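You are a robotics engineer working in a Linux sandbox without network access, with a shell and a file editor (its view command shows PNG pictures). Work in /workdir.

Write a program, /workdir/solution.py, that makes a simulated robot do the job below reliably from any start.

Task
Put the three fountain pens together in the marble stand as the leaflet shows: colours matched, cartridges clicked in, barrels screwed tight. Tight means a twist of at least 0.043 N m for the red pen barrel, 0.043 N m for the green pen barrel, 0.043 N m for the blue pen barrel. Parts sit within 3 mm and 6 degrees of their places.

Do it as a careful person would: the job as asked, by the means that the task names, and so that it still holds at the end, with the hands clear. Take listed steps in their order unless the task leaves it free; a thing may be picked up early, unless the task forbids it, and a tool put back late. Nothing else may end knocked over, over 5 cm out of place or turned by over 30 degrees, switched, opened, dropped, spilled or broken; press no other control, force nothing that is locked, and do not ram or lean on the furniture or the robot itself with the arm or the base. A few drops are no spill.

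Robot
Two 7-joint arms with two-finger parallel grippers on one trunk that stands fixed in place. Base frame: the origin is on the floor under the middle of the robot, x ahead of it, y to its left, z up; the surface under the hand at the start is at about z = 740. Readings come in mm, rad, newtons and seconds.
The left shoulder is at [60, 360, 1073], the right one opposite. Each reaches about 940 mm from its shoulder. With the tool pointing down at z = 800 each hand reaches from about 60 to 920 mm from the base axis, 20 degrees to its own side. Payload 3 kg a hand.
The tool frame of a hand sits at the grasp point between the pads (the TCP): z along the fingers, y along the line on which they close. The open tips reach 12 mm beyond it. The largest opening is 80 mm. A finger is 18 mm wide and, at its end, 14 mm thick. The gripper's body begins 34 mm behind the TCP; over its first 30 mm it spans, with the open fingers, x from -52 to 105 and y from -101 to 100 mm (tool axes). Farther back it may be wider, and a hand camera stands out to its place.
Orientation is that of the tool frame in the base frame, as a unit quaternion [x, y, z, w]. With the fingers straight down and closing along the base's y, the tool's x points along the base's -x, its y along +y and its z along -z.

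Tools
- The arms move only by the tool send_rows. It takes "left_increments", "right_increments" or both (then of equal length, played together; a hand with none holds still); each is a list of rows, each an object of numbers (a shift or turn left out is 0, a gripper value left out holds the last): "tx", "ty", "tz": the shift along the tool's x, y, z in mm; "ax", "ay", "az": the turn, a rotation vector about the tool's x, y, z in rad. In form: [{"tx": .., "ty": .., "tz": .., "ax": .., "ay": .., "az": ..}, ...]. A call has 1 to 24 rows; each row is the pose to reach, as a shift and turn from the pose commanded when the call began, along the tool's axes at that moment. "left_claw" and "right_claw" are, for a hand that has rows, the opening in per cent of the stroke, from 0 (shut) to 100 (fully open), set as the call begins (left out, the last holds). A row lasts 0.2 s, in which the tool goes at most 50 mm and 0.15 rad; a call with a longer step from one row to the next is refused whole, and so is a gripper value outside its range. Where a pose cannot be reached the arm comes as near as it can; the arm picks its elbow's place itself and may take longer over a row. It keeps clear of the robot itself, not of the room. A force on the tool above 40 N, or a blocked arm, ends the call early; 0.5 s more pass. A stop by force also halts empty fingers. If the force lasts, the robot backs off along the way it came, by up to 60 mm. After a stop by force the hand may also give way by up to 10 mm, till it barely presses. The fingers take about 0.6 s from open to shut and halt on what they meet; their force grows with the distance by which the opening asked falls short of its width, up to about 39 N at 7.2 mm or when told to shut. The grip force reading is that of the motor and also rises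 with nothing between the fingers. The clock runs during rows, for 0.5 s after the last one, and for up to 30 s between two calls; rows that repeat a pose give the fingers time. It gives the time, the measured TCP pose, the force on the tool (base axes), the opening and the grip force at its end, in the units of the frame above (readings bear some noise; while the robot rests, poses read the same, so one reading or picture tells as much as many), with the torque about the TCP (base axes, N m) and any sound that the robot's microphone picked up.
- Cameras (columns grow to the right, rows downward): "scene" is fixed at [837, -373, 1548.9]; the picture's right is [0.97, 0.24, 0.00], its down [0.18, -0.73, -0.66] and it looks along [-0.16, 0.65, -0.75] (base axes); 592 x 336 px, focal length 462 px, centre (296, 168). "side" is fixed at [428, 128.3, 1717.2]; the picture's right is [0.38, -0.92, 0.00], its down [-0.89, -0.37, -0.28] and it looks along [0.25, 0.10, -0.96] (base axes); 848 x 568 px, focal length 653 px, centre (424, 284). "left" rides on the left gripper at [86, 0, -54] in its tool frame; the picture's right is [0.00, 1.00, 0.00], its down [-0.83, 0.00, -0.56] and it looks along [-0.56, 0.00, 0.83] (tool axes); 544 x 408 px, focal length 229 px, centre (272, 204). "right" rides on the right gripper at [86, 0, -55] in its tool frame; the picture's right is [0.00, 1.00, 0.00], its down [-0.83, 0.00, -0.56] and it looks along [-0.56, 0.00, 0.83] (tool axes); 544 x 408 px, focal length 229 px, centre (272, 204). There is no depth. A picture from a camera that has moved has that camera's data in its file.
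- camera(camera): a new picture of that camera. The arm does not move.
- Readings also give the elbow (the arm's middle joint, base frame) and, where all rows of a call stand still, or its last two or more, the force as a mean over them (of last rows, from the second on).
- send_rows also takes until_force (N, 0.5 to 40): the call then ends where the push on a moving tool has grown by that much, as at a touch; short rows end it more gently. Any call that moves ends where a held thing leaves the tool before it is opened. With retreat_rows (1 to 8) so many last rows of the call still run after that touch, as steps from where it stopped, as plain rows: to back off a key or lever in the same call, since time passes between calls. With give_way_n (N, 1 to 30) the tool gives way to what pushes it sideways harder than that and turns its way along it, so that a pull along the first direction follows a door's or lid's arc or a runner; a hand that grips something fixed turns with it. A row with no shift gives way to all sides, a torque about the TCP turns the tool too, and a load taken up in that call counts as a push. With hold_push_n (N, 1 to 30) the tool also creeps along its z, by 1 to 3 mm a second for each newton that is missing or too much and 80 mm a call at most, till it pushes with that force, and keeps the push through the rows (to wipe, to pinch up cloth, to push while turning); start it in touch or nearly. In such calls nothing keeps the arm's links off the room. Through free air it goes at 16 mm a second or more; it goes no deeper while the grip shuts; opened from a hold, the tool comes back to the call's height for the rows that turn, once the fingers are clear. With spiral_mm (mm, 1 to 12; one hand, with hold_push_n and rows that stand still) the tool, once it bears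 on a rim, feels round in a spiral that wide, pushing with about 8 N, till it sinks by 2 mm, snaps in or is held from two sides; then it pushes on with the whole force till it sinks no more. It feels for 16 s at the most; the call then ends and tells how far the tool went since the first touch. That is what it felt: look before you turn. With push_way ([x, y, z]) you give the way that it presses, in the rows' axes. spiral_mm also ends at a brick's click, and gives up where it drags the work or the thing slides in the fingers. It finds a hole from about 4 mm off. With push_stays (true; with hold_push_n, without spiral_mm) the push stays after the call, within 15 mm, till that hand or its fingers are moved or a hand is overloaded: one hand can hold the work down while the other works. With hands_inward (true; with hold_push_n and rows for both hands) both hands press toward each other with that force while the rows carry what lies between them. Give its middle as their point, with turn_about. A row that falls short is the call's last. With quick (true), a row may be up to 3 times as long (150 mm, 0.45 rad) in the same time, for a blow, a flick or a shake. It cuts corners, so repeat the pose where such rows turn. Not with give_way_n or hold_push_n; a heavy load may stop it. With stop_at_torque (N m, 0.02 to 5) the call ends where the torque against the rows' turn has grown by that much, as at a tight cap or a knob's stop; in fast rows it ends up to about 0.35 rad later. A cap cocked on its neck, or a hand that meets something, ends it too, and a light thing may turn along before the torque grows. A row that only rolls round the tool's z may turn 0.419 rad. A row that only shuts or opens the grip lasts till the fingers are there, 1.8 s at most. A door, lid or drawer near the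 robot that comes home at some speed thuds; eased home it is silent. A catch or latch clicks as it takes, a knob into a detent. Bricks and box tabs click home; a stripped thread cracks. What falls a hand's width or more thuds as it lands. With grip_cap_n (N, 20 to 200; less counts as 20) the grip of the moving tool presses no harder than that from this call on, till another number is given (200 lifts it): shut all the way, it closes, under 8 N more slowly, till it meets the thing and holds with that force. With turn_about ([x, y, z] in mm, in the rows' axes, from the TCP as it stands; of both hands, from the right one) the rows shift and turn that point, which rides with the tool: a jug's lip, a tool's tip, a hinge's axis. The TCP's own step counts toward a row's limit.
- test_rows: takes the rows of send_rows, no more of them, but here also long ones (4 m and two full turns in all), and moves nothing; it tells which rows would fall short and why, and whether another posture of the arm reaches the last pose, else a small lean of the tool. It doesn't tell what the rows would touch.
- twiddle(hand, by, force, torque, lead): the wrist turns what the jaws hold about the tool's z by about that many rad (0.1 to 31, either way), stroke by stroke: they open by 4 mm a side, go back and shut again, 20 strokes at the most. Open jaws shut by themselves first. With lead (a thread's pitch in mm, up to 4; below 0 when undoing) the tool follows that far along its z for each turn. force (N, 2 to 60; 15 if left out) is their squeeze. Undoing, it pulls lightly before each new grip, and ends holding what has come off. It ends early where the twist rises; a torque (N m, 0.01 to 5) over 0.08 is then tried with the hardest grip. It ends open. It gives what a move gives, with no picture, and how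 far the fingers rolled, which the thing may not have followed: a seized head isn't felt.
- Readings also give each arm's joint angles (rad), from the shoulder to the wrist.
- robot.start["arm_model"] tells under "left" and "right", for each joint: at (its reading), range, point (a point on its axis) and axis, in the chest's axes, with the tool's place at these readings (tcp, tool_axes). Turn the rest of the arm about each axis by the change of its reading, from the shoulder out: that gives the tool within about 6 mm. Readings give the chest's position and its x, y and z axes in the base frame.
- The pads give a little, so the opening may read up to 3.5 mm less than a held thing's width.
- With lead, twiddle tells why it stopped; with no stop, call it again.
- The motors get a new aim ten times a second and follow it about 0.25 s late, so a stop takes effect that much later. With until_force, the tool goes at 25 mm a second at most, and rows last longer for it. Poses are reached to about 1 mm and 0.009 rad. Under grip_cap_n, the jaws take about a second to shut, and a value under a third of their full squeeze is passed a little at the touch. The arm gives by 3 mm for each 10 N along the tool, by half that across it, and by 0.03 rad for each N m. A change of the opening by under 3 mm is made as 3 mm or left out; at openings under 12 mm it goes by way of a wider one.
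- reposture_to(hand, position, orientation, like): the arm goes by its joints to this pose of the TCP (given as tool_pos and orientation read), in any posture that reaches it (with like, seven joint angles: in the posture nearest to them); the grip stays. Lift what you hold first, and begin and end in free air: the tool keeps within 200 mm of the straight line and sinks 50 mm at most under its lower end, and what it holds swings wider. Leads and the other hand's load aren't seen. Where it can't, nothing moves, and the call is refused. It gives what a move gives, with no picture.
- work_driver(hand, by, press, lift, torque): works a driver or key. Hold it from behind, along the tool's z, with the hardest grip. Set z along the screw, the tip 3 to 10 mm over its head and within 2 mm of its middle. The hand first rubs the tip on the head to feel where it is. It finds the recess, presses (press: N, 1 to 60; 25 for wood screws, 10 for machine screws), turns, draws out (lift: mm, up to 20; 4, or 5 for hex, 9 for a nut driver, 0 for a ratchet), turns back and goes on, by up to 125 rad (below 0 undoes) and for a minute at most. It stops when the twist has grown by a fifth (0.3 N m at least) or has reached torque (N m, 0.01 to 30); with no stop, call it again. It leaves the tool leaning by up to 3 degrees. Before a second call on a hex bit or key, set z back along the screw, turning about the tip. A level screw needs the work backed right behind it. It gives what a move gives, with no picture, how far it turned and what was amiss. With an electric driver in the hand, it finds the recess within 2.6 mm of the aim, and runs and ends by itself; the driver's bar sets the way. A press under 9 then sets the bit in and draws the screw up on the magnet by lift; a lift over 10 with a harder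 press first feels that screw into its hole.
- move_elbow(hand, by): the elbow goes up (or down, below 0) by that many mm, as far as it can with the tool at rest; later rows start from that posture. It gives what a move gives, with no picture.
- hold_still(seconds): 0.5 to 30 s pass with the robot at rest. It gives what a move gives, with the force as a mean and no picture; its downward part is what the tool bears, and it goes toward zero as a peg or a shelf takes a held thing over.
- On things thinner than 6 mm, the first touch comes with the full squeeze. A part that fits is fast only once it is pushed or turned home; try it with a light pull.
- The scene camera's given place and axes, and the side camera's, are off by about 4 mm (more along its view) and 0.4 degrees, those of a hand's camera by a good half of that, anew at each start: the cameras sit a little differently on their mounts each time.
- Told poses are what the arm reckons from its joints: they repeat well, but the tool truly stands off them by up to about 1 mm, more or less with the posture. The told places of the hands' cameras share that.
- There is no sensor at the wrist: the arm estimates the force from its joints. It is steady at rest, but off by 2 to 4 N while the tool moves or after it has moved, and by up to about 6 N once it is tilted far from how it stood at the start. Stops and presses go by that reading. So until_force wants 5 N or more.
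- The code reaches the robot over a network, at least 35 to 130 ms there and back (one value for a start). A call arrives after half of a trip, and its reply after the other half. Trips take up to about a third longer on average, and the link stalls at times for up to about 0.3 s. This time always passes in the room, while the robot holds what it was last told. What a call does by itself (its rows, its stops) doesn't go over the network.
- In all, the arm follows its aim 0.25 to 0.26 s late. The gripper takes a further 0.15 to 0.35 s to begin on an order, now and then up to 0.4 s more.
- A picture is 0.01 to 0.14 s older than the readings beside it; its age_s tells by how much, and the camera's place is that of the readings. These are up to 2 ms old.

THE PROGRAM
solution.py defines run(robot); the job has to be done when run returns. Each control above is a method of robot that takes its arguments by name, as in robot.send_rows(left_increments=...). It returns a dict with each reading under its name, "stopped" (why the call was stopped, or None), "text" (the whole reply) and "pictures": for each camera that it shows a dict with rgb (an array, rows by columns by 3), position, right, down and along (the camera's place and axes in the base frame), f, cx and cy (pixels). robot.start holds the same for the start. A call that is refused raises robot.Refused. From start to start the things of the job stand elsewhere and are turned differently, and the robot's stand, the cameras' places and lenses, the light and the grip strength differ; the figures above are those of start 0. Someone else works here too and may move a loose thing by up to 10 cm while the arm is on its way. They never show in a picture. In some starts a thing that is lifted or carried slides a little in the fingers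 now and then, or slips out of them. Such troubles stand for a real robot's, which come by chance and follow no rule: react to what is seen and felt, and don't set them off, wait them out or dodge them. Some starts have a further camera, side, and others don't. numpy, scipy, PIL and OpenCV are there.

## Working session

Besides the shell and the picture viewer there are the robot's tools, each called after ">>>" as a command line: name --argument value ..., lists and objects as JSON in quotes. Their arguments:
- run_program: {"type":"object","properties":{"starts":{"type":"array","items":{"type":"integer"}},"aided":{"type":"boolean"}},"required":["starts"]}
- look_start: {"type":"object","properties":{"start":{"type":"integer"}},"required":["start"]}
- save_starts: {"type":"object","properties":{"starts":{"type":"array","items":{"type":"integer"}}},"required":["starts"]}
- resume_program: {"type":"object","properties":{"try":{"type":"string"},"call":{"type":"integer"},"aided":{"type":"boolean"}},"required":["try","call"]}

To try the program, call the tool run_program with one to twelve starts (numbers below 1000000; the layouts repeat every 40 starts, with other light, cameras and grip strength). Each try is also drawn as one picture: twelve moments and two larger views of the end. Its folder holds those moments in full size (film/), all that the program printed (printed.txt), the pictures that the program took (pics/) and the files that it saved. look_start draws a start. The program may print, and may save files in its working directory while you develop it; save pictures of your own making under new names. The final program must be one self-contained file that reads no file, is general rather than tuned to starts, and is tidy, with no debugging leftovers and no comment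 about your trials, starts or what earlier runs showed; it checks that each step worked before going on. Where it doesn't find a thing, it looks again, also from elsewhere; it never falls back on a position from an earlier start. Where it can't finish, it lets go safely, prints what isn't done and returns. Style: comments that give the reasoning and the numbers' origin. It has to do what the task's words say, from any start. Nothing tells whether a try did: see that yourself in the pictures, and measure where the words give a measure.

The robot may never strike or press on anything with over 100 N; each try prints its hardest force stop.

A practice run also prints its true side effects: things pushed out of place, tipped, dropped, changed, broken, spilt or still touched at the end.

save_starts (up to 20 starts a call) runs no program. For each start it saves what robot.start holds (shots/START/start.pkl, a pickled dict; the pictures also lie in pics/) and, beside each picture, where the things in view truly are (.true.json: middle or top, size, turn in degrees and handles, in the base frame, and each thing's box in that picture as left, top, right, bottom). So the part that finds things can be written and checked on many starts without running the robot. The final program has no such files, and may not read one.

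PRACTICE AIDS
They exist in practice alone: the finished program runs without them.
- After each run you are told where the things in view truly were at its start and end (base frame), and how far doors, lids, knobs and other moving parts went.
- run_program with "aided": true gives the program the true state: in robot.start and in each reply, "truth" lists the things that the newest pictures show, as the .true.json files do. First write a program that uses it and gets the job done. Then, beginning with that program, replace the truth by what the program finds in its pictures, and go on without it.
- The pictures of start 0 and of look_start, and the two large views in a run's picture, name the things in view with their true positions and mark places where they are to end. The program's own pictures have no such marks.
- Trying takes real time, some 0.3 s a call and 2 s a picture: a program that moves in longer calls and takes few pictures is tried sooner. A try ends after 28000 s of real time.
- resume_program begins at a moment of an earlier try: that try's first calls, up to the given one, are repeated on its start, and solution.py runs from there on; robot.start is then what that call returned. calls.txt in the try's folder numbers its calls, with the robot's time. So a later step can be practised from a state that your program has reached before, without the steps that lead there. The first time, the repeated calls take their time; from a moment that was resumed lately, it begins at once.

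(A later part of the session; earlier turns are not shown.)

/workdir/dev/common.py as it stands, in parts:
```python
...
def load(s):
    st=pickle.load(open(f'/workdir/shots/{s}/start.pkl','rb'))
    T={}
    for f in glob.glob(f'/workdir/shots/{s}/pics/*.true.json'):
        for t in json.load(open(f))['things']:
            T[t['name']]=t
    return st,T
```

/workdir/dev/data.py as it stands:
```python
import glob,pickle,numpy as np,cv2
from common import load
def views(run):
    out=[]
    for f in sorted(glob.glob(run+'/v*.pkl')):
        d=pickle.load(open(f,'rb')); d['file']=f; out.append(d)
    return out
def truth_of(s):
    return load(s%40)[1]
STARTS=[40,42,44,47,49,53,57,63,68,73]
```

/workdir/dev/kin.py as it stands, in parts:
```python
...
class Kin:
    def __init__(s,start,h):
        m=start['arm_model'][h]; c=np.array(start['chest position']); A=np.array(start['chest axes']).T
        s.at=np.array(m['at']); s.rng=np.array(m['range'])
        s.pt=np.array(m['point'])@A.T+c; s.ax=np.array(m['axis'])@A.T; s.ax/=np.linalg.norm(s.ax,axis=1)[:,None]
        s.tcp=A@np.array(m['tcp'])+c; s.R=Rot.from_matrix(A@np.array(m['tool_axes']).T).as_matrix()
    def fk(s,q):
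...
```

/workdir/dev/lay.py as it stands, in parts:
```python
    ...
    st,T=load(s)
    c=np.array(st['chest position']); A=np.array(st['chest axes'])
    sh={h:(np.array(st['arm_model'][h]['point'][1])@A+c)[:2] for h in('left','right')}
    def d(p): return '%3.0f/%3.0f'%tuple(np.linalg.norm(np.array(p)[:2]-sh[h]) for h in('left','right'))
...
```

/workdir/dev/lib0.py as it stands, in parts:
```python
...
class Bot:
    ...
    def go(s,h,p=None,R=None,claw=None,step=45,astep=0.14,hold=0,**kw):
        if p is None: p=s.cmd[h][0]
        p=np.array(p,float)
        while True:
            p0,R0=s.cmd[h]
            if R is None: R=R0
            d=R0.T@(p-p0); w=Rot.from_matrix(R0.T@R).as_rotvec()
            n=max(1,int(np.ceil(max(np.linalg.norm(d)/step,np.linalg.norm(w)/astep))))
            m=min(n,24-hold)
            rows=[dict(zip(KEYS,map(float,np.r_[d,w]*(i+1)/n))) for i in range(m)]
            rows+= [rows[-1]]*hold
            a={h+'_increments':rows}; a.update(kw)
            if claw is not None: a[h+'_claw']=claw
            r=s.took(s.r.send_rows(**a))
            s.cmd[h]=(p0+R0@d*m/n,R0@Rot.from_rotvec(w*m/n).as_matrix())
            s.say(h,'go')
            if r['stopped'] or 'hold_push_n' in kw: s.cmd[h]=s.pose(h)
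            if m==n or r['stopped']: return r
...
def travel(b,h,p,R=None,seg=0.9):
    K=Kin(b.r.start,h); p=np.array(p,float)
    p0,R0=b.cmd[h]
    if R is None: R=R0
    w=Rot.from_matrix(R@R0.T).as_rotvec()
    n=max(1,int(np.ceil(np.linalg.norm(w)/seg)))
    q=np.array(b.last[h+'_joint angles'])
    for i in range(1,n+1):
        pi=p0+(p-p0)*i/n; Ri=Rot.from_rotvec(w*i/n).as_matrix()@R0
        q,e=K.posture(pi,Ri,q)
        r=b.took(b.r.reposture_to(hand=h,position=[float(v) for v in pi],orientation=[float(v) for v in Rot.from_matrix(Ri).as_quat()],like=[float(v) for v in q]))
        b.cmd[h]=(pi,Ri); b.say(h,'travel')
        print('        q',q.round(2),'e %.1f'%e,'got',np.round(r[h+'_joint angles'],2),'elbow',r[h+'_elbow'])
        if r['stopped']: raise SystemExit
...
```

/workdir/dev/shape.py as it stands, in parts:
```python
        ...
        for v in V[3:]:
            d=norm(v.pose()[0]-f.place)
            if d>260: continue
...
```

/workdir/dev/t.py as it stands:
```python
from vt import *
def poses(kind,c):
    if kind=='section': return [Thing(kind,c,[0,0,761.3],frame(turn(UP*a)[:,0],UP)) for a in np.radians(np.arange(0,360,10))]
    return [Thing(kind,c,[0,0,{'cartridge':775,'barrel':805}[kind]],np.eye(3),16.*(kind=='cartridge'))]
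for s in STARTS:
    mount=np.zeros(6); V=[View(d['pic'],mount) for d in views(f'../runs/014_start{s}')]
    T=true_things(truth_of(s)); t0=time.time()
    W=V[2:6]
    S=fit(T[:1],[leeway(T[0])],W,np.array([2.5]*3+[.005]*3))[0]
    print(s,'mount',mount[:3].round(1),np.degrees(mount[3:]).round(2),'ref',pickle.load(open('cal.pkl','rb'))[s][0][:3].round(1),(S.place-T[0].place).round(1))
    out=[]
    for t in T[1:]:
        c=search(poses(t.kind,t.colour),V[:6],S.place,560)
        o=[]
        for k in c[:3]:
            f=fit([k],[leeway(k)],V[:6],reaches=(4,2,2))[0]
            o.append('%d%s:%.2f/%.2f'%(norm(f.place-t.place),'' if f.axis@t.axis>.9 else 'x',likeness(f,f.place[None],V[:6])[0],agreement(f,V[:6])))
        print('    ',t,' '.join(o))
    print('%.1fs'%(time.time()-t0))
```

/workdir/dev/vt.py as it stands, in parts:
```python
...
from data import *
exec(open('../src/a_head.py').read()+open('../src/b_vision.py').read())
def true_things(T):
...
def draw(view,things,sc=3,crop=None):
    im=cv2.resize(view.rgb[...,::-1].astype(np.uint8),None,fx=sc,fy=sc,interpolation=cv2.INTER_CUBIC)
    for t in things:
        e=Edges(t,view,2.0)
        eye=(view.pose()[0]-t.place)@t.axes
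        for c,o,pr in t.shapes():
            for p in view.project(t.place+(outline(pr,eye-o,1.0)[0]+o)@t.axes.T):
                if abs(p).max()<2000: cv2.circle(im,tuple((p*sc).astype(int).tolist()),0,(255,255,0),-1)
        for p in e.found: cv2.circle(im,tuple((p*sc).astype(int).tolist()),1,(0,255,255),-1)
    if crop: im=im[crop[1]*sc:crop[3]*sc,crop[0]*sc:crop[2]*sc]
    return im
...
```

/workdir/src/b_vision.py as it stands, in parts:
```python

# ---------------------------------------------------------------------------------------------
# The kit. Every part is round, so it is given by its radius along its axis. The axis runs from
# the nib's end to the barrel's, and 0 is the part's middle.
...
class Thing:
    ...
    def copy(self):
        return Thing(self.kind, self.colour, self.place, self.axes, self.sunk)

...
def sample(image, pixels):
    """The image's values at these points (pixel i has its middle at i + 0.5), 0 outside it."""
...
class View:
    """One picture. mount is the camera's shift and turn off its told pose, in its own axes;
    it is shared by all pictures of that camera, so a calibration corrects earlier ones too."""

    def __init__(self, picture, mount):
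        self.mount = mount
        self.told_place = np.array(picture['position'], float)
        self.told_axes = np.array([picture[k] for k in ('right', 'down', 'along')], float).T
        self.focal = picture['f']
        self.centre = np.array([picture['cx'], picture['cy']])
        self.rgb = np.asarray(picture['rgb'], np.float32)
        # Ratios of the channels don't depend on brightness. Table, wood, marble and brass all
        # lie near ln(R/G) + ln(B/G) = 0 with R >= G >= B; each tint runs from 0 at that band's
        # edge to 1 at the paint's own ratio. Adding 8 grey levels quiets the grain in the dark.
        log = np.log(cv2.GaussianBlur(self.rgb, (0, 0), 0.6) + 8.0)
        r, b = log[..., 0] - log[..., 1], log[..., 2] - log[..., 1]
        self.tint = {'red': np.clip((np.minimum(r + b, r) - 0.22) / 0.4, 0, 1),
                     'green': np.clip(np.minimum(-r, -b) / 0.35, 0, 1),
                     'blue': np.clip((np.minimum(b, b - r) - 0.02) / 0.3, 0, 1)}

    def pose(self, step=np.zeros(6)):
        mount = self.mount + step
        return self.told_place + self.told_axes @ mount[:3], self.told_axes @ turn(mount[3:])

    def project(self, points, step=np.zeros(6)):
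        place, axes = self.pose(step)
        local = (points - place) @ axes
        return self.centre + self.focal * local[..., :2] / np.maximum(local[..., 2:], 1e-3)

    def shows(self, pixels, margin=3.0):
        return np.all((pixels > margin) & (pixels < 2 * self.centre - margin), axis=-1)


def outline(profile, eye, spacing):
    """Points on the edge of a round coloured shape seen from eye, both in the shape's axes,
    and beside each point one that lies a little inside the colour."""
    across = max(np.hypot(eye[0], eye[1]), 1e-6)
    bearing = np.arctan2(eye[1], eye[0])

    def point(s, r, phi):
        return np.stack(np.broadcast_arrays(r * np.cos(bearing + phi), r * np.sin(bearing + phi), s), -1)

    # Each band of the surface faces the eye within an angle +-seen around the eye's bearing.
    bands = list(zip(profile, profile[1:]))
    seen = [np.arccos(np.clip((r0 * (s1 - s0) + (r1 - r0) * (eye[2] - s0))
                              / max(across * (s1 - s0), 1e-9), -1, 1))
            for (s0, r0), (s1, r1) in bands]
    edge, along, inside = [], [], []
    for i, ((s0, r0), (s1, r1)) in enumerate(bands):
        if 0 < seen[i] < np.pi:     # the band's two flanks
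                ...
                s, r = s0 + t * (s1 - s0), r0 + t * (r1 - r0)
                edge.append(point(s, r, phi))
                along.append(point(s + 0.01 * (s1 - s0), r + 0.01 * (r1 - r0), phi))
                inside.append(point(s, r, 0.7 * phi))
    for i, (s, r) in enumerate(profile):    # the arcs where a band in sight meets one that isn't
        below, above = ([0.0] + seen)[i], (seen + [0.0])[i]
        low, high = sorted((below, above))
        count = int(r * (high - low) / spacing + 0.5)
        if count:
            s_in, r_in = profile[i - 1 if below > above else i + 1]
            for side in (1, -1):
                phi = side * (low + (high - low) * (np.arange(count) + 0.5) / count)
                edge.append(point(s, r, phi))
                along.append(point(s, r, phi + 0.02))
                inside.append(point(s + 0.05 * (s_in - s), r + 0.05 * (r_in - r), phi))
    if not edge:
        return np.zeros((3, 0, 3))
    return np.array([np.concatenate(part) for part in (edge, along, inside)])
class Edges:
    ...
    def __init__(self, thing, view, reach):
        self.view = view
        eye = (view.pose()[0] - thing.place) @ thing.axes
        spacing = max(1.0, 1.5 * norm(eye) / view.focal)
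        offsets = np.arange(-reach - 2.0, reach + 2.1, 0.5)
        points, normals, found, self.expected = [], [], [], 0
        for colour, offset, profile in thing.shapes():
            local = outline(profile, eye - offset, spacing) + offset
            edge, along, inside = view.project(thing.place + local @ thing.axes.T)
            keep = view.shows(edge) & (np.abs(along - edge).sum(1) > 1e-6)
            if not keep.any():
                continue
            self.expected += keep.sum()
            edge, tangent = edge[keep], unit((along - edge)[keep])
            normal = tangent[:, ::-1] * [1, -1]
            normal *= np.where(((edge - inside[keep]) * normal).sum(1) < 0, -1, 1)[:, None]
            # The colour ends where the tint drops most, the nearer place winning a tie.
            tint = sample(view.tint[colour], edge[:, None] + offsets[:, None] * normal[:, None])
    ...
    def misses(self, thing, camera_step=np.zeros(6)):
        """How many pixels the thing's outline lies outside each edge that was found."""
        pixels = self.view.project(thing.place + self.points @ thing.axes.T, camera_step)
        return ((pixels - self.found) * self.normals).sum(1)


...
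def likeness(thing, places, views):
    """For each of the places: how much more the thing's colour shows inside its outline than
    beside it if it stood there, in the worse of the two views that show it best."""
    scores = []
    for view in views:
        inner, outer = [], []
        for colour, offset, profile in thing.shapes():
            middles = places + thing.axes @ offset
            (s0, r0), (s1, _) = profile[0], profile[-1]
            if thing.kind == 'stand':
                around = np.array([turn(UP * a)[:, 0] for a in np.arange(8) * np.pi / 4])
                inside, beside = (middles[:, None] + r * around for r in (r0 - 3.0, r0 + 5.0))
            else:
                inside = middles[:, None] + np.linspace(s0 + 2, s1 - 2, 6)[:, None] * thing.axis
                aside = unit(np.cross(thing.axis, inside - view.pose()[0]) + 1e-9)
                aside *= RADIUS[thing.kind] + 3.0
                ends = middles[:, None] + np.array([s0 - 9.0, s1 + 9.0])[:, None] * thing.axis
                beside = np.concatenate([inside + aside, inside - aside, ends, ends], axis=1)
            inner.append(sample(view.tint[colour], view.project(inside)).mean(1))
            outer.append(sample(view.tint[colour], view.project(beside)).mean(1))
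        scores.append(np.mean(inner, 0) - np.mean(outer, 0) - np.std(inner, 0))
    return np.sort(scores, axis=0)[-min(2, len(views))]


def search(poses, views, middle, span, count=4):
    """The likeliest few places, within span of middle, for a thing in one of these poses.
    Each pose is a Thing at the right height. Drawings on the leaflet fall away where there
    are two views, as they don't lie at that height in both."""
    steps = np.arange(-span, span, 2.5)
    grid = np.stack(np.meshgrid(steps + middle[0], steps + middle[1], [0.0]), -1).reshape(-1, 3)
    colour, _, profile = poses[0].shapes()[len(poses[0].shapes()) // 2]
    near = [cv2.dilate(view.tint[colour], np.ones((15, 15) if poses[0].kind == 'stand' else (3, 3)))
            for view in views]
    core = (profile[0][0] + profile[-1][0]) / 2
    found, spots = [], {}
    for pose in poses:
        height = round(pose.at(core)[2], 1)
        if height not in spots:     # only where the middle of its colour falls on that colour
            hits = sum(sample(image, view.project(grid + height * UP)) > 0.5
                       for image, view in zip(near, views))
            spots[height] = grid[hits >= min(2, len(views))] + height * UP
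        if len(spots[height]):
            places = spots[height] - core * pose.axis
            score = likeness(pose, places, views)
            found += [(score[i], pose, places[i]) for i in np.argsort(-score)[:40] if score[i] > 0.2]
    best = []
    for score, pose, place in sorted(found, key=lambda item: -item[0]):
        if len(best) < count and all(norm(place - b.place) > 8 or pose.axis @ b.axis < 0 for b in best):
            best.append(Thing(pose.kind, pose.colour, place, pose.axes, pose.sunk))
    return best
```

```bash
cd /workdir; for r in 006 007 008; do echo == $r; sed -n '/^def run/,$p' runs/${r}_start1/solution.py; done; grep -v '^        q' runs/007_start1/printed.txt | cut -c1-200 | tail -32
```

```text
== 006
def run(robot):
    b=Bot(robot); print(robot.start.keys())
    S=np.array([742.9,318.8,802])
    fine(b,'left',S+[0,0,45])
    for z in (38,33,30,27,24,21,19,17,16,15,14,13,12):
        c=b.cmd['left'][0].copy(); c[2]=802+z
        r=b.go('left',c,until_force=12)
        if r['stopped']: break
    tr(b,'blue nib section')
    r=b.go('left',b.cmd['left'][0]+[0,0,3],hold=2)
    tr(b,'blue nib section')
    grip(b,'left',30)
    b.go('left',S+[0,0,60])
    tr(b,'blue nib section','marble pen stand')
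    b.go('left',S+[50,0,60])
    tr(b,'blue nib section')
    b.go('left',S+[0,0,120])
    C=np.array([668,51,805.])
    R=Rz(np.radians(20+38))@DOWN
    travel(b,'left',C+[0,0,100],R)
    grip(b,'left',20)
    tr(b,'blue ink cartridge')
    b.go('left',C+[0,0,20]); fine(b,'left',C+[0,0,20])
    b.go('left',b.cmd['left'][0]-[0,0,23],until_force=8)
    tr(b,'blue ink cartridge')
    grip(b,'left',0)
    b.go('left',C+[0,0,20],step=10)
    b.go('left',C+[0,0,130])
    tr(b,'blue ink cartridge')
    travel(b,'left',S+[0,0,120],DOWN)
    fine(b,'left',S+[0,0,95])
    tr(b,'blue ink cartridge')
== 007
def run(robot):
    b=Bot(robot)
    S=np.array([743.0,318.8,802])
    for z in range(92,60,-3):
        c=b.cmd['left'][0].copy(); c[2]=802+z
        r=b.go('left',c,until_force=25)
        if r['stopped'] or r['left_force'][2]>4: break
    tr(b,'blue ink cartridge')
    grip(b,'left',20)
    b.go('left',b.cmd['left'][0]-[0,0,10])
    grip(b,'left',0)
    for z in range(16):
        r=b.go('left',b.cmd['left'][0]-[0,0,1.5])
        if r['stopped'] or r['left_force'][2]>28: break
    tr(b,'blue ink cartridge')
    r=b.go('left',b.cmd['left'][0]+[0,0,8])
    grip(b,'left',20)
    b.go('left',S+[0,0,130])
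    tr(b,'blue ink cartridge','blue nib section')
    C=np.array([732,21,849.])
    travel(b,'left',C+[0,0,70],DOWN)
    grip(b,'left',30)
    tr(b,'blue pen barrel')
    b.go('left',C+[0,0,20]); fine(b,'left',C+[0,0,20])
    b.go('left',b.cmd['left'][0]-[0,0,36],until_force=8)
    tr(b,'blue pen barrel')
    grip(b,'left',0)
    b.go('left',C+[0,0,30],step=10)
    b.go('left',C+[0,0,130])
    tr(b,'blue pen barrel')
    travel(b,'left',S+[0,0,170],DOWN)
    fine(b,'left',S+[0,0,150])
    tr(b,'blue pen barrel')
== 008
def run(robot):
    b=Bot(robot)
    S=np.array([743.0,318.8,802])
    for z in [145,140,130,110,104,101]+list(np.arange(99,84,-1.5)):
        c=b.cmd['left'][0].copy(); c[2]=802+z
        r=b.go('left',c,until_force=15)
        if r['stopped'] or r['left_force'][2]>4: break
    tr(b,'blue pen barrel','blue nib section')
    for k in range(5):
        r=b.took(robot.twiddle(hand='left',by=3.0,force=15,torque=0.06,lead=1.5),'left',True); b.say('left','twiddle')
        tr(b,'blue pen barrel','blue nib section')
 101.0 go left at [743.7 318.7 872. ] err [ 0.9 -0.6  4.5] ang [ 0.    0.11 -0.  ] F [-1.8, 0.4, 9.3] M [0.08, 0.12, 0.1] w 6.3 41.3 []
 101.8 go left at [743.5 318.7 871.9] err [ 0.7 -0.6  5.9] ang [0. 0. 0.] F [-1.4, 0.8, 10.7] M [0.13, 0.08, 0.08] w 6.3 41.4 []
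 102.6 go left at [743.7 318.7 871.8] err [ 0.9 -0.6  7.3] ang [ 0.   -0.11  0.  ] F [-1.7, 0.7, 14.1] M [0.14, 0.1, 0.08] w 6.3 41.6 []
 103.3 go left at [744.2 318.6 871.8] err [ 1.4 -0.7  8.8] ang [ 0.   -0.23  0.  ] F [-1.9, 1.0, 15.0] M [0.12, 0.06, 0.08] w 6.3 41.0 []
 104.1 go left at [744.6 318.6 871.6] err [ 1.8 -0.7 10.1] ang [-0.11 -0.23  0.  ] F [-1.9, 0.5, 16.7] M [0.0, 0.07, 0.05] w 6.3 41.2 []
 105.0 go left at [745.1 318.3 871.4] err [ 2.3 -1.  11.4] ang [-0.   -0.34  0.11] F [-1.7, 1.2, 19.3] M [0.06, 0.03, 0.07] w 6.3 41.2 []
 105.8 go left at [745.6 318.9 871.3] err [ 2.8 -0.4 12.8] ang [-0.11 -0.46  0.  ] F [-1.5, 0.3, 20.5] M [0.06, -0.01, 0.07] w 6.3 41.3 []
 106.5 go left at [745.9 318.8 870.3] err [ 3.1 -0.5 13.3] ang [-0.11 -0.69  0.  ] F [-0.3, 0.1, 20.3] M [0.09, -0.12, 0.1] w 6.3 40.8 ['heard: snap']
 107.3 go left at [746.3 318.8 870.2] err [ 3.5 -0.5 14.7] ang [-0.11 -0.69  0.  ] F [-1.1, 0.2, 23.5] M [0.08, -0.05, 0.1] w 6.3 40.9 []
 108.1 go left at [746.2 318.7 870.2] err [ 3.4 -0.6 16.2] ang [ 0.  -0.8  0. ] F [-0.6, 0.4, 24.9] M [0.12, -0.11, 0.09] w 6.3 40.5 []
 108.9 go left at [746.4 318.9 869.8] err [ 3.6 -0.4 17.3] ang [-0.   -0.92  0.  ] F [-0.9, 0.6, 28.1] M [0.11, -0.07, 0.09] w 6.3 41.1 []
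      TRUE blue ink cartridge {'centre': [746.0, 318.0, 846.0], 'yaw': 137.0, 'tilt': 4, 'foot_top_z': [816.0, 876.0]}
 109.8 go left at [745.8 318.8 870.2] err [ 3.  -0.5  9.7] ang [ 0.  -0.8  0. ] F [2.7, 0.8, 14.8] M [0.05, -0.22, 0.07] w 6.3 41.3 []
 111.5 go left at [745.9 318.9 869.1] err [ 3.1 -0.4  8.6] ang [-0.   -0.92  0.  ] F [0.9, 0.2, 0.5] M [0.02, 0.03, 0.07] w 20.2 0.0 []
 112.5 go left at [743.2 318.1 931.1] err [ 0.2 -0.7 -0.9] ang [0.23 0.23 0.  ] F [-0.3, 0.4, -0.3] M [-0.02, -0.09, 0.11] w 20.2 0.1 []
      TRUE blue ink cartridge {'centre': [741.0, 318.0, 846.0], 'yaw': 119.0, 'tilt': 3, 'foot_top_z': [816.0, 877.0]}
      TRUE blue nib section {'centre': [743.0, 318.0, 797.0], 'yaw': -113.0, 'tilt': 3, 'foot_top_z': [766.0, 829.0]}
 114.1 travel left at [731.3  20.3 917.9] err [-0.7 -0.7 -1.1] ang [0.34 0.11 0.11] F [-0.4, 0.5, 0.0] M [-0.02, 0.04, 0.2] w 20.2 0.0 []
 115.0 go left at [732.3  20.8 918.9] err [ 0.3 -0.2 -0.1] ang [0.23 0.   0.  ] F [0.5, 0.6, 0.1] M [-0.05, 0.01, 0.15] w 30.2 0.2 []
      TRUE blue pen barrel {'centre': [732.0, 21.0, 805.0], 'yaw': -160.0, 'tilt': 0, 'foot_top_z': [761.0, 849.0]}
 116.1 go left at [731.9  21.1 868.9] err [-0.1  0.1 -0.1] ang [0.23 0.11 0.  ] F [0.5, 1.0, -0.8] M [-0.09, -0.03, 0.15] w 30.2 0.0 []
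 118.1 go left at [732.   21.1 833. ] err [0.  0.1 0. ] ang [0.23 0.11 0.  ] F [0.5, 0.3, -0.3] M [-0.06, 0.04, 0.23] w 30.2 0.1 []
      TRUE blue pen barrel {'centre': [732.0, 21.0, 805.0], 'yaw': -160.0, 'tilt': 0, 'foot_top_z': [761.0, 849.0]}
 119.5 go left at [732.   21.1 833.3] err [0.  0.1 0.3] ang [0.23 0.11 0.  ] F [0.8, 0.8, 0.6] M [-0.06, 0.11, 0.18] w 13.9 41.4 []
 121.1 go left at [731.7  21.4 878.7] err [-0.3  0.4 -0.3] ang [0.34 0.11 0.  ] F [0.0, -0.3, -0.7] M [0.06, -0.01, 0.13] w 13.9 40.6 []
 122.2 go left at [731.6  21.4 978.4] err [-0.4  0.4 -0.6] ang [0.34 0.11 0.  ] F [0.1, 0.3, 0.6] M [0.05, 0.01, 0.16] w 13.9 41.0 []
      TRUE blue pen barrel {'centre': [731.0, 21.0, 950.0], 'yaw': -160.0, 'tilt': 1, 'foot_top_z': [906.0, 994.0]}
 123.8 travel left at [742.5 320.2 972.3] err [-0.5  1.4  0.3] ang [0.23 0.   0.11] F [0.4, -1.0, 0.0] M [0.13, -0.07, 0.16] w 13.9 41.2 []
 124.6 go left at [743.1 317.9 952.2] err [-0.4  0.5  0.5] ang [0.11 0.11 0.  ] F [0.6, 0.0, -0.3] M [0.08, 0.0, 0.23] w 13.9 41.1 []
 125.4 go left at [743.1 318.  951.9] err [-0.32 -0.12  0.36] ang [0.11 0.11 0.  ] F [0.9, 0.3, -0.9] M [0.02, 0.04, 0.21] w 13.9 41.1 []
 126.2 go left at [743.  318.8 951.9] err [-0.34  0.04  0.28] ang [0.11 0.11 0.  ] F [1.3, 0.1, -1.7] M [0.07, 0.08, 0.16] w 13.9 40.8 []
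      TRUE blue pen barrel {'centre': [743.0, 318.0, 924.0], 'yaw': -160.0, 'tilt': 0, 'foot_top_z': [879.0, 968.0]}
```

```bash
cd /workdir; cp -r src /tmp/src_old; cat > src/a_head.py <<'E'
"""Assembles three fountain pens in their marble stand, in the leaflet's order.

All lengths are mm, angles rad, forces N, in the robot's base frame unless said otherwise.
"""
import copy
import itertools

import cv2
import numpy as np
from scipy.spatial.transform import Rotation

X, Y, UP = np.eye(3)
DEGREE = np.pi / 180
TABLE = 740.0                       # height of the work surface, from the task


class Trouble(Exception):
    """A step did not work out; the text says what was seen or felt."""


# ---------------------------------------------------------------------------------------------
# Geometry

def turn(vector):
    return Rotation.from_rotvec(vector).as_matrix()


def turn_of(matrix):
    return Rotation.from_matrix(matrix).as_rotvec()


def norm(v):
    return float(np.linalg.norm(v))


def unit(v):
    return v / np.linalg.norm(v, axis=-1, keepdims=True)


def level(v):
    return v * [1, 1, 0]


def bearing(v):
    return np.arctan2(v[1], v[0])


def frame(z, x):
    """The axes with this z, and with x as near to the given one as can be."""
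    z = unit(np.asarray(z, float))
    x = unit(x - z * (z @ x))
    return np.array([x, np.cross(z, x), z]).T


class Pose:
    """A place and three axes (the columns). a @ b is b, given in a's axes, in the outer ones."""

    def __init__(self, place, axes):
        self.place, self.axes = np.array(place, float), np.array(axes, float)

    def __matmul__(self, other):
        return other.put(self.carry(other.place), self.axes @ other.axes)

    def put(self, place, axes):
        twin = copy.copy(self)
        twin.place, twin.axes = place, axes
        return twin

    def shifted(self, shift):
        return self.put(self.place + shift, self.axes)

    def inverse(self):
        return Pose(-self.place @ self.axes, self.axes.T)

    def carry(self, points):
        return self.place + points @ self.axes.T

    def local(self, points):
        return (points - self.place) @ self.axes

    @property
    def axis(self):
        return self.axes[:, 2]

    def at(self, along):
        return self.place + along * self.axis


def upright(place, spin=0.0):
    return Pose(place, turn(spin * UP))


E
cat > src/b_kit.py <<'E'
# ---------------------------------------------------------------------------------------------
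# The kit. Every part is round, so it is given by its radius along its axis. The axis runs from
# the nib's end to the barrel's, and 0 is the part's middle.

COLOURS = ('red', 'green', 'blue')              # the sockets' order along the stand's x
KINDS = ('section', 'cartridge', 'barrel')      # the leaflet's order
HALF_LENGTH = {'section': 31.0, 'cartridge': 30.0, 'barrel': 44.0}
RADIUS = {'section': 7.5, 'cartridge': 3.5, 'barrel': 7.5}
# The coloured stretch of each part, as (place on the axis, radius). Only this is looked for:
# gold, black and white change too much with the light and with what lies behind them.
PAINT = {
    'section': [(-11.0, 5.0), (5.0, 5.8), (5.0, 7.6), (17.0, 7.6)],
    'cartridge': [(-23.0, 3.55), (30.0, 3.55), (30.0, 0.0)],
    'barrel': [(-43.0, 7.35), (14.0, 7.25), (30.0, 6.7), (43.0, 5.0)],
    'ring': [(0.0, 16.7), (1.0, 16.7), (8.0, 0.0)],
}
SOCKET_PITCH = 68.0
RING_HEIGHT = TABLE + 21.0          # the coloured rings lie on the marble
RIM_HEIGHT = TABLE + 62.0           # top of the brass sockets
RACK_HEIGHT = TABLE + 21.0          # cartridges stand 16 deep in it, barrels on pegs on it
# Height of each part's middle as it is laid out, and when it has been set into its pen.
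LAID_OUT = {'section': TABLE + 21.3, 'cartridge': RACK_HEIGHT + 14.0, 'barrel': RACK_HEIGHT + 44.0}
SEATED = {'section': RIM_HEIGHT - 5.0, 'cartridge': RIM_HEIGHT + 44.0, 'barrel': RIM_HEIGHT + 61.0}
THREAD_TURNS, THREAD_PITCH = 4.0, 0.75          # from resting on the thread to the barrel's stop


class Thing(Pose):
    """A part or the stand: its middle, its axes (z is its own axis) and its coloured shapes."""

    def __init__(self, kind, colour, place, axes, sunk=0.0, pivot=0.0):
        super().__init__(place, axes)
        self.kind, self.colour = kind, colour
        self.sunk = sunk            # so much of its lower end is hidden in a hole
        self.pivot = pivot          # the place on its axis that it would tilt about

    def __str__(self):
        return f'{self.colour} {self.kind}' if self.colour else self.kind

    @property
    def name(self):
        return self.kind, self.colour

    @property
    def stands(self):
        return self.axis[2] > 0.9

    def moved(self, step):
        """A copy that is shifted by step[:3] and turned by step[3:], along its own axes."""
        axes = self.axes @ turn(step[3:])
        return self.put(self.carry(step[:3] + self.pivot * UP) - self.pivot * axes[:, 2], axes)

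    def shapes(self):
        """(colour, offset, profile) of each coloured shape."""
        if self.kind == 'stand':
            return [(c, X * SOCKET_PITCH * (i - 1), PAINT['ring']) for i, c in enumerate(COLOURS)]
        low = self.sunk - HALF_LENGTH[self.kind]
        profile = PAINT[self.kind]
        first = max(i for i, (s, _) in enumerate(profile) if i == 0 or s <= low)
        start = (max(low, profile[first][0]), profile[first][1])
        return [(self.colour, np.zeros(3), [start] + profile[first + 1:])]

    def balls(self):
        """Rows of (x, y, z, radius) that fill the thing, for keeping clear of it."""
        if self.kind == 'stand':    # a slab of 200 by 60 with three tubes of 16 across
            local = [(x, y, 0, 0) for x in range(-100, 101, 10) for y in range(-30, 31, 10)]
            local += [(SOCKET_PITCH * i, 0, RIM_HEIGHT - RING_HEIGHT - z, 8)
                      for i in (-1, 0, 1) for z in range(7, 40, 6)]
        else:
            radius = RADIUS[self.kind]
            end = HALF_LENGTH[self.kind] - radius
            local = [(0, 0, s, radius) for s in np.linspace(-end, end, 13)]
        local = np.array(local, float)
        return np.column_stack([self.carry(local[:, :3]), local[:, 3]])


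def laid_out(kind, colour, spin=0.0):
    """A part as it lies in the tray or stands in the rack, yet without its place on the table."""
    if kind == 'section':
        return Thing(kind, colour, LAID_OUT[kind] * UP, frame(turn(spin * UP) @ X, UP))
    sunk = max(RACK_HEIGHT - LAID_OUT[kind] + HALF_LENGTH[kind], 0.0)
    return Thing(kind, colour, LAID_OUT[kind] * UP, np.eye(3), sunk)


def seated(stand, kind, colour):
    """A part in its pen. The section is loose in its socket, so the pen tilts about the rim."""
    socket = stand.carry(X * SOCKET_PITCH * (COLOURS.index(colour) - 1))
    sunk = {'section': 36.0, 'cartridge': 12.0, 'barrel': 0.0}[kind]
    return Thing(kind, colour, level(socket) + SEATED[kind] * UP, np.eye(3), sunk, RIM_HEIGHT - SEATED[kind])


E
python3 - <<'E'
s=open('/workdir/src/b_vision.py').read()
s=s[s.index('# ---------------------------------------------------------------------------------------------\n# Seeing'):]
def rep(a,b):
    global s
    assert s.count(a)==1,a
    s=s.replace(a,b)
rep('''    it is shared by all pictures of that camera, so a calibration corrects earlier ones too."""

    def __init__(self, picture, mount):
        self.mount = mount
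        self.told_place = np.array(picture['position'], float)
        self.told_axes = np.array([picture[k] for k in ('right', 'down', 'along')], float).T
''','''    it is shared by all pictures of that camera, so a calibration corrects earlier ones too.
    blinds holds the corners of boxes that block the sight."""

    def __init__(self, picture, mount, blinds=()):
        self.mount = mount
        self.told = Pose(picture['position'], np.transpose([picture[k] for k in ('right', 'down', 'along')]))
''')
rep('''/ 0.3, 0, 1)}

''','''/ 0.3, 0, 1)}
        self.free = np.pad(np.ones(np.subtract(r.shape, 8), np.float32), 4)
        for corners in blinds:
            cv2.fillConvexPoly(self.free, cv2.convexHull(self.project(corners).astype(np.int32)), 0)

''')
rep('''        return self.told_place + self.told_axes @ mount[:3], self.told_axes @ turn(mount[3:])''',
'''        return self.told @ Pose(mount[:3], turn(mount[3:]))''')
rep('''        place, axes = self.pose(step)
        local = (points - place) @ axes
''','''        local = self.pose(step).local(points)
''')
rep('''    def shows(self, pixels, margin=3.0):
        return np.all((pixels > margin) & (pixels < 2 * self.centre - margin), axis=-1)''',
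'''    def shows(self, pixels):
        return sample(self.free, pixels) > 0.99''')
rep('''    bearing = np.arctan2(eye[1], eye[0])

    def point(s, r, phi):
        return np.stack(np.broadcast_arrays(r * np.cos(bearing + phi), r * np.sin(bearing + phi), s), -1)
''','''
    def point(s, r, phi):
        phi = phi + bearing(eye)
        return np.stack(np.broadcast_arrays(r * np.cos(phi), r * np.sin(phi), s), -1)
''')
rep('''        if count:
''','''        step = sum(s == other for other, radius in profile if radius) > 1     # colour on both sides
        if count and not step:
''')
rep("(view.pose()[0] - thing.place) @ thing.axes","thing.local(view.pose().place)")
rep('''            edge, along, inside = view.project(thing.place + local @ thing.axes.T)
''','''            if not local.size:
                continue
            edge, along, inside = view.project(thing.carry(local))
''')
rep("thing.place + self.points @ thing.axes.T","thing.carry(self.points)")
rep('''    beside it if it stood there, in the worse of the two views that show it best."""
    scores = []
''','''    beside it if it stood there. It is the mean over the views that show the place, of which
    there must be two if there are two views."""
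    scores, shown = [], []
''')
rep("inside - view.pose()[0]","inside - view.pose().place")
rep('''    return np.sort(scores, axis=0)[-min(2, len(views))]''','''        shown.append(view.shows(view.project(places)))
    count = np.sum(shown, axis=0)
    return np.sum(np.multiply(scores, shown), axis=0) / np.maximum(count, 1) * (count >= min(2, len(views)))''')
rep("Thing(pose.kind, pose.colour, place, pose.axes, pose.sunk)","pose.put(place, pose.axes)")
rep("count=4","count=6")
open('/workdir/src/c_vision.py','w').write(s+'\n\n')
E
rm src/b_vision.py
cd dev; sed -i "s#exec(open('../src/a_head.py').read()+open('../src/b_vision.py').read())#exec(''.join(open('../src/'+f).read() for f in ('a_head.py','b_kit.py','c_vision.py')))#; s#(view.pose()\[0\]-t.place)@t.axes#t.local(view.pose().place)#" vt.py; sed -i 's/v.pose()\[0\]/v.pose().place/; s/told_axes/told.axes/' shape.py
python3 - <<'E'
s=open('t.py').read()
s=s.replace("""        for k in c[:3]:""","""        for k in c:""").replace("""        print('    ',t,' '.join(o))""","""        o.sort(key=lambda x:-float(x.split('/')[1])); print('    ',t,' '.join(o[:3]))""")
open('t.py','w').write(s)
E
python3 t.py | grep -v "mount\|^[0-9]" | awk '{split($3,a,":"); split(a[2],b,"/"); if (a[1]+0>4 || a[1]~/x/ || b[2]<0.62) print}'; python3 shape.py | tail -5
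```

```text
     green cartridge 1:0.59/0.54 113:0.55/0.42 104:0.39/0.29
     red section 289x:0.62/0.47 282:0.70/0.45 287x:0.69/0.44
     red barrel 381:0.39/0.19 371:0.48/0.16 418:0.24/0.12
     green cartridge 112:0.45/0.50 102:0.38/0.45 111:0.44/0.44
     blue barrel 315:0.46/0.22 72:0.00/0.22 301:0.35/0.19
     red barrel 2:0.49/0.58 2:0.49/0.58 2:0.49/0.58
     green cartridge 3:0.54/0.55 3:0.53/0.50 114:0.59/0.46
     blue barrel 2:0.53/0.57 2:0.53/0.57 2:0.53/0.56
     green section 6x:0.87/0.49 1:0.89/0.48 8x:0.72/0.44
     blue section 2:0.89/0.61 5x:0.92/0.41 272x:0.67/0.39
     red barrel 72:0.05/0.29 71:0.08/0.27 84:0.00/0.21
     blue barrel 1:0.48/0.58 1:0.49/0.57 72:0.03/0.27
     green section 859x:0.66/0.33 857x:0.68/0.31 372x:0.77/0.28
section z true(if mount unbiased)-model, along [ 0.69 -0.18] [1.89 0.37]
cartridge z true(if mount unbiased)-model, along [ 0.16 -0.74] [1.8  0.51]
barrel z true(if mount unbiased)-model, along [1.53 0.63] [1.98 0.61]
[-4.103e-01  6.758e-01  1.496e+00  1.100e-03  1.400e-03 -2.000e-04
 -8.570e-01] [1.8313 1.3549 1.933  0.0022 0.0023 0.0036 1.6975]
```

```bash
cd /workdir; cat > src/d_arm.py <<'E'
# ---------------------------------------------------------------------------------------------
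# The arms

PAD = 3.4                           # the pads' middle lies so far beyond the TCP
TIP = 12.0                          # and their ends so far
ROW_KEYS = ('tx', 'ty', 'tz', 'ax', 'ay', 'az')
ROW_SHIFT, ROW_TURN = 40.0, 0.145   # just under what send_rows allows a row
TOUCH = 8.0                         # above the 2 to 6 N by which the force reading may be off


def hand_boxes(opening):
    """The hand as boxes (low corner, high corner) in tool axes. The first five are in sight of
    its camera."""
    boxes = []
    for side in (1, -1):
        inner = side * opening / 2
        boxes += [[(-9, inner, -10), (9, inner + side * 14, TIP)],          # finger's end
                  [(-10.5, inner, -34), (10.5, inner + side * 27, -10)]]    # finger's root
    boxes += [[(-22, -101, -50), (22, 101, -34)], [(-32, -101, -100), (32, 101, -50)],  # body
              [(-52, -15, -85), (-28, 15, -47)], [(30, -17, -100), (115, 17, -45)],     # plug, camera
              [(-55, -55, -250), (55, 55, -100)]]                                       # wrist
    return np.sort(np.array(boxes, float), axis=1)


def corners(boxes):
    return np.array([list(itertools.product(*box.T)) for box in boxes])


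def clearance(pose, opening, balls):
    """The narrowest gap between a hand at this pose and the balls."""
    boxes = hand_boxes(opening)
    points = pose.local(balls[:, :3])[:, None]
    outside = np.maximum(np.maximum(boxes[:, 0] - points, points - boxes[:, 1]), 0)
    return np.min(np.linalg.norm(outside, axis=2) - balls[:, 3:], initial=1000.0)


def grasp(along, pitch, spin=0.0, depth=PAD):
    """The tool's pose in a part's axes, with the pads at that place on its axis. At pitch 0 the
    hand comes over the part's upper end; at 90 degrees it comes from the side, along the part's
    x turned by spin, with its camera toward the nib's end."""
    axes = turn(spin * UP) @ np.diag([-1.0, 1.0, -1.0]) @ turn(-pitch * Y)
    return Pose(along * UP - depth * axes[:, 2], axes)


class Arm:
    """One arm with its hand and camera. Every move is reckoned from the measured pose, so the
    small gap between that and the commanded one never adds up."""

    def __init__(self, robot, hand):
        self.robot, self.hand = robot, hand
        model = robot.start['arm_model'][hand]
        chest = Pose(robot.start['chest position'], np.transpose(robot.start['chest axes']))
        self.zero, self.limits = np.array(model['at']), np.array(model['range']).T
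        self.points = chest.carry(np.array(model['point']))
        self.directions = unit(np.array(model['axis']) @ chest.axes.T)
        tool = np.transpose(model['tool_axes'])
        self.tool = chest @ Pose(model['tcp'], frame(tool[:, 2], tool[:, 0]))
        self.shoulder = self.points[1]
        self.side = np.sign(self.shoulder[1])
        self.mount = np.zeros(6)
        self.calibrated = False
        self.hold = None            # the part in the fingers, in tool axes
        self.read(robot.start)

    def __str__(self):
        return f'{self.hand} hand'

    def read(self, reply):
        axes = Rotation.from_quat(reply[f'{self.hand}_orientation']).as_matrix()
        self.pose = Pose(reply[f'{self.hand}_tool_pos'], axes)
        self.joints = np.array(reply[f'{self.hand}_joint angles'])
        self.force = np.array(reply[f'{self.hand}_force'])
        self.opening = reply[f'{self.hand}_grip_width']
        self.stopped, self.text = reply['stopped'], reply['text']

    def call(self, control, **arguments):
        try:
            self.read(getattr(self.robot, control)(**arguments))
        except self.robot.Refused as refusal:
            raise Trouble(f'the {self} could not move: {refusal}') from None

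    def outward(self, place):
        return unit(level(place - self.shoulder))

    # Kinematics

    def forward(self, joints):
        """For rows of joint angles: the TCP's place and axes, and each joint's point and axis."""
        axes, shift = np.tile(np.eye(3), (len(joints), 1, 1)), np.zeros((len(joints), 3))
        points, directions = [], []
        for i in range(7):
            points.append(axes @ self.points[i] + shift)
            directions.append(axes @ self.directions[i])
            spin = turn(directions[i] * (joints[:, i:i + 1] - self.zero[i]))
            axes = spin @ axes
            shift = np.einsum('nij,nj->ni', spin, shift - points[i]) + points[i]
        return (axes @ self.tool.place + shift, axes @ self.tool.axes,
                np.stack(points, 1), np.stack(directions, 1))

    def postures(self, poses, guess=None):
        """Joint angles for each pose, and what each posture costs: infinite where the pose is out
        of reach, and rising as the elbow straightens or a joint nears its stop."""
        places, axes = np.array([p.place for p in poses]), np.array([p.axes for p in poses])
        if guess is None:           # elbow up, facing the place, the hand rolled to suit
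            guess = np.tile([0.0, 0.3, 0.0, 1.8, 0.0, 1.0, 0.0], (len(poses), 1))
            guess[:, 0] = bearing((places - self.shoulder).T)
            x = np.einsum('nji,nj->in', self.forward(guess)[1], axes[:, :, 0] - axes[:, :, 2] * 1e-3)
            guess[:, 6] = bearing(x)
        joints = np.array(guess, float)
        # The spare freedom tips the elbow a little toward the other arm, away from any side wall.
        tipped = -0.2 * self.side
        for step in range(50):
            place, now, points, directions = self.forward(joints)
            miss = np.hstack([places - place, 200 * turn_of(axes @ now.transpose(0, 2, 1))])
            error = np.linalg.norm(miss, axis=1)
            slope = np.concatenate([np.cross(directions, place[:, None] - points), 200 * directions], 2)
            wish = 900.0 * (step < 40) * np.eye(7)[2]
            matrix = slope @ slope.transpose(0, 2, 1) + np.diag(wish) + np.eye(7) * (10 + 3 * error[:, None, None])
            pull = np.einsum('nij,nj->ni', slope, miss) + wish * (tipped - joints)
            change = np.linalg.solve(matrix, pull[..., None])[..., 0]
            joints += change * 0.3 / np.maximum(np.abs(change).max(1, keepdims=True), 0.3)
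            joints[:, 3] = np.maximum(joints[:, 3], 0.6)    # the arm is straight at 0.47
        middle = self.limits.mean(0)
        joints = (joints - middle + np.pi) % (2 * np.pi) + middle - np.pi
        room = np.minimum(joints - self.limits[0], self.limits[1] - joints).min(1)
        # At an elbow angle of 0.8 the arm has 10 mm left, more than the model is off by.
        cost = 10 * np.maximum(1.2 - joints[:, 3], 0) + 10 * np.maximum(0.35 - room, 0)
        return joints, np.where((error < 1) & (room > 0.12) & (joints[:, 3] > 0.8), cost, np.inf)

    # Moves

    def follow(self, poses, **options):
        """Sends the poses as rows, in as many calls as it takes. True if nothing stopped it."""
        for first in range(0, len(poses), 24):
            steps = [self.pose.inverse() @ pose for pose in poses[first:first + 24]]
            rows = [dict(zip(ROW_KEYS, map(float, [*s.place, *turn_of(s.axes)]))) for s in steps]
            self.call('send_rows', **{f'{self.hand}_increments': rows}, **options)
            if self.stopped:
                return False
        return True

    def line(self, goal, step=ROW_SHIFT):
        shift, spin = goal.place - self.pose.place, turn_of(goal.axes @ self.pose.axes.T)
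        count = int(max(norm(shift) / step, norm(spin) / ROW_TURN)) + 1
        return [Pose(self.pose.place + t * shift, turn(t * spin) @ self.pose.axes)
                for t in np.arange(1, count + 1) / count]

    def move(self, goal, step=ROW_SHIFT):
        if not self.follow(self.line(goal, step)):
            raise Trouble(f'the {self} was stopped: {self.stopped}')

    def feel(self, goal, step=ROW_SHIFT):
        """Goes straight toward the goal till it touches something. Returns the way left."""
        self.follow(self.line(goal, step), until_force=TOUCH)
        return norm(goal.place - self.pose.place)

    def settle(self, goal):
        """The arm ends a move up to a millimetre off; going for the rest halves that."""
        for _ in range(2):
            if norm(goal.place - self.pose.place) > 0.4:
                self.move(goal)

    def grip(self, opening):
        self.follow([self.pose], **{f'{self.hand}_claw': opening / 0.8})

    def reposture(self, goal, joints):
        self.call('reposture_to', hand=self.hand, position=goal.place.tolist(), like=joints.tolist(),
                  orientation=Rotation.from_matrix(goal.axes).as_quat().tolist())
        if self.stopped:
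            raise Trouble(f'the {self} was stopped: {self.stopped}')

    def lowest(self, pose):
        """The height of the lowest point of the hand and of what it holds, at that pose."""
        low = pose.carry(corners(hand_boxes(30.0)))[..., 2].min()
        if self.hold:
            balls = (pose @ self.hold).balls()
            low = min(low, (balls[:, 2] - balls[:, 3]).min())
        return low

    def above(self, pose, floor):
        return pose.shifted(max(floor - self.lowest(pose), 0) * UP)

    def travel(self, goal, floor):
        """Goes to a pose in free air, staying above the floor. It goes by its joints, as rows let
        the elbow wander, and in stretches short enough to stay near the straight line."""
        (last,), (cost,) = self.postures([goal])
        if np.isinf(cost):
            raise Trouble(f'the {self} cannot reach {goal.place.round()}')
        if self.lowest(self.pose) < floor - 5:
            self.move(self.above(self.pose, floor))
        shift, change = goal.place - self.pose.place, last - self.joints
        count = int(max(norm(shift) / 220, np.abs(change[:6]).max() / 0.9, abs(change[6]) / 1.6)) + 1
        shares = np.arange(1, count + 1) / count
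        blend = self.joints + shares[:, None] * change
        poses = [self.above(Pose(self.pose.place + t * shift, axes), floor)
                 for t, axes in zip(shares[:-1], self.forward(blend)[1])] + [goal]
        for pose, joints, cost in zip(poses, *self.postures(poses, blend)):
            if np.isfinite(cost) or pose is goal:
                self.reposture(pose, last if pose is goal else joints)

    def look(self):
        picture = self.robot.camera(camera=self.hand)['pictures'][self.hand]
        return View(picture, self.mount, self.pose.carry(corners(hand_boxes(self.opening)[:5])))


E
cat > dev/t.py <<'E'
from vt import *
exec(open('../src/d_arm.py').read())
class R: start=load(1)[0]
for h in ('left','right'):
    a=Arm(R,h); print(a.shoulder,a.directions.round(2))
    P=[upright([x,y*a.side,900],np.radians(w))@grasp(0,np.radians(p)) for x,y,w,p in [(740,480,0,0),(740,300,0,0),(800,100,0,0),(840,100,0,0),(840,100,-20,24),(700,100,180,0),(700,100,90,0),(700,100,-90,0),(960,200,170,-48),(960,200,-10,48),(620,50,-90*a.side,90),(620,50,90*a.side,-90),(360,290,0,0)]]
    t=time.time(); q,c=a.postures(P); print(time.time()-t)
    for qq,cc,e in zip(q,c,a.forward(q)[2][:,3]): print(qq.round(2),cc.round(2),e.round())
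E
cd dev; python3 t.py
```

```text
[  60.144  359.876 1073.1  ] [[ 0.    0.   -1.  ]
 [ 0.04  1.    0.  ]
 [ 0.31 -0.01 -0.95]
 [ 0.09  1.    0.02]
 [-0.83  0.07  0.55]
 [ 0.08  1.    0.  ]
 [ 0.   -0.    1.  ]]
0.020857572555541992
[-0.01  0.63 -0.2   1.62  0.15  0.91 -0.26] 0.0 [ 311.  378. 1282.]
[ 0.26  0.6  -0.2   1.66  0.15  0.89  0.  ] 0.0 [ 302.  313. 1288.]
[ 0.45  1.   -0.2   0.96  0.18  1.19  0.27] 2.36 [ 346.  241. 1176.]
[ 0.35  1.36 -0.16  0.6   0.15  1.48  0.3 ] inf [ 371.  261. 1059.]
[ 0.47  0.89 -0.2   1.31  0.28  0.55 -0.18] 0.0 [ 332.  240. 1209.]
[ 0.55  0.63 -0.2   1.62  0.15  0.91 -2.84] 0.0 [ 282.  242. 1282.]
[ 0.55  0.63 -0.2   1.62  0.15  0.91  1.87] 1.44 [ 282.  242. 1282.]
[ 0.55  0.63 -0.2   1.62  0.15  0.91 -1.27] 0.0 [ 282.  242. 1282.]
[ 0.29  1.26 -0.2   0.84  0.4   0.23 -3.35] 4.11 [ 377.  282. 1094.]
[ 0.29  1.26 -0.2   0.84  0.4   0.23 -0.21] 3.6 [ 377.  282. 1094.]
[ 0.37  0.69 -0.2   1.94  1.82  1.57 -2.61] 0.0 [ 311.  280. 1266.]
[ 0.37  0.69 -0.2   1.94  1.82  1.57  0.53] 0.0 [ 311.  280. 1266.]
[ 0.38 -0.41 -0.2   3.   -0.15  0.55  0.33] inf [  17.  395. 1395.]
[  59.856 -360.124 1073.1  ] [[ 0.    0.    1.  ]
 [-0.22  0.98  0.  ]
 [ 0.28  0.06  0.96]
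 [-0.3   0.95  0.03]
 [ 0.84  0.28 -0.48]
 [-0.31  0.95  0.  ]
 [-0.    0.   -1.  ]]
0.020231246948242188
[-0.34  0.63  0.2   1.62 -0.15  0.91 -0.09] 0.0 [ 302. -429. 1282.]
[-0.08  0.6   0.2   1.66 -0.15  0.89  0.17] 0.0 [ 306. -364. 1287.]
[ 0.23  1.    0.2   0.96 -0.18  1.2   0.41] 2.4 [ 358. -274. 1176.]
[ 0.28  1.25  0.16  0.6  -0.15  1.42  0.35] inf [ 370. -259. 1097.]
[ 0.23  0.94  0.2   1.16 -0.6   0.8   1.05] 0.38 [ 351. -275. 1193.]
[ 0.22  0.63  0.2   1.62 -0.15  0.91 -2.67] 0.0 [ 301. -290. 1282.]
[ 0.22  0.63  0.2   1.62 -0.15  0.91 -1.1 ] 0.0 [ 301. -290. 1281.]
[ 0.22  0.63  0.2   1.62 -0.15  0.91  2.04] inf [ 301. -290. 1281.]
[ 0.1   1.29  0.2   0.71 -0.93  0.47 -2.19] inf [ 383. -312. 1083.]
[ 0.1   1.29  0.2   0.71 -0.93  0.47  0.95] inf [ 383. -312. 1083.]
[ 0.01  0.69  0.2   1.94  1.65  1.38 -2.63] 0.0 [ 323. -341. 1265.]
[0.01 0.69 0.2  1.94 1.65 1.38 0.51] 0.0 [ 323. -341. 1265.]
[ 0.07 -0.41  0.2   3.    0.15  0.55  0.13] inf [   6. -348. 1395.]
```

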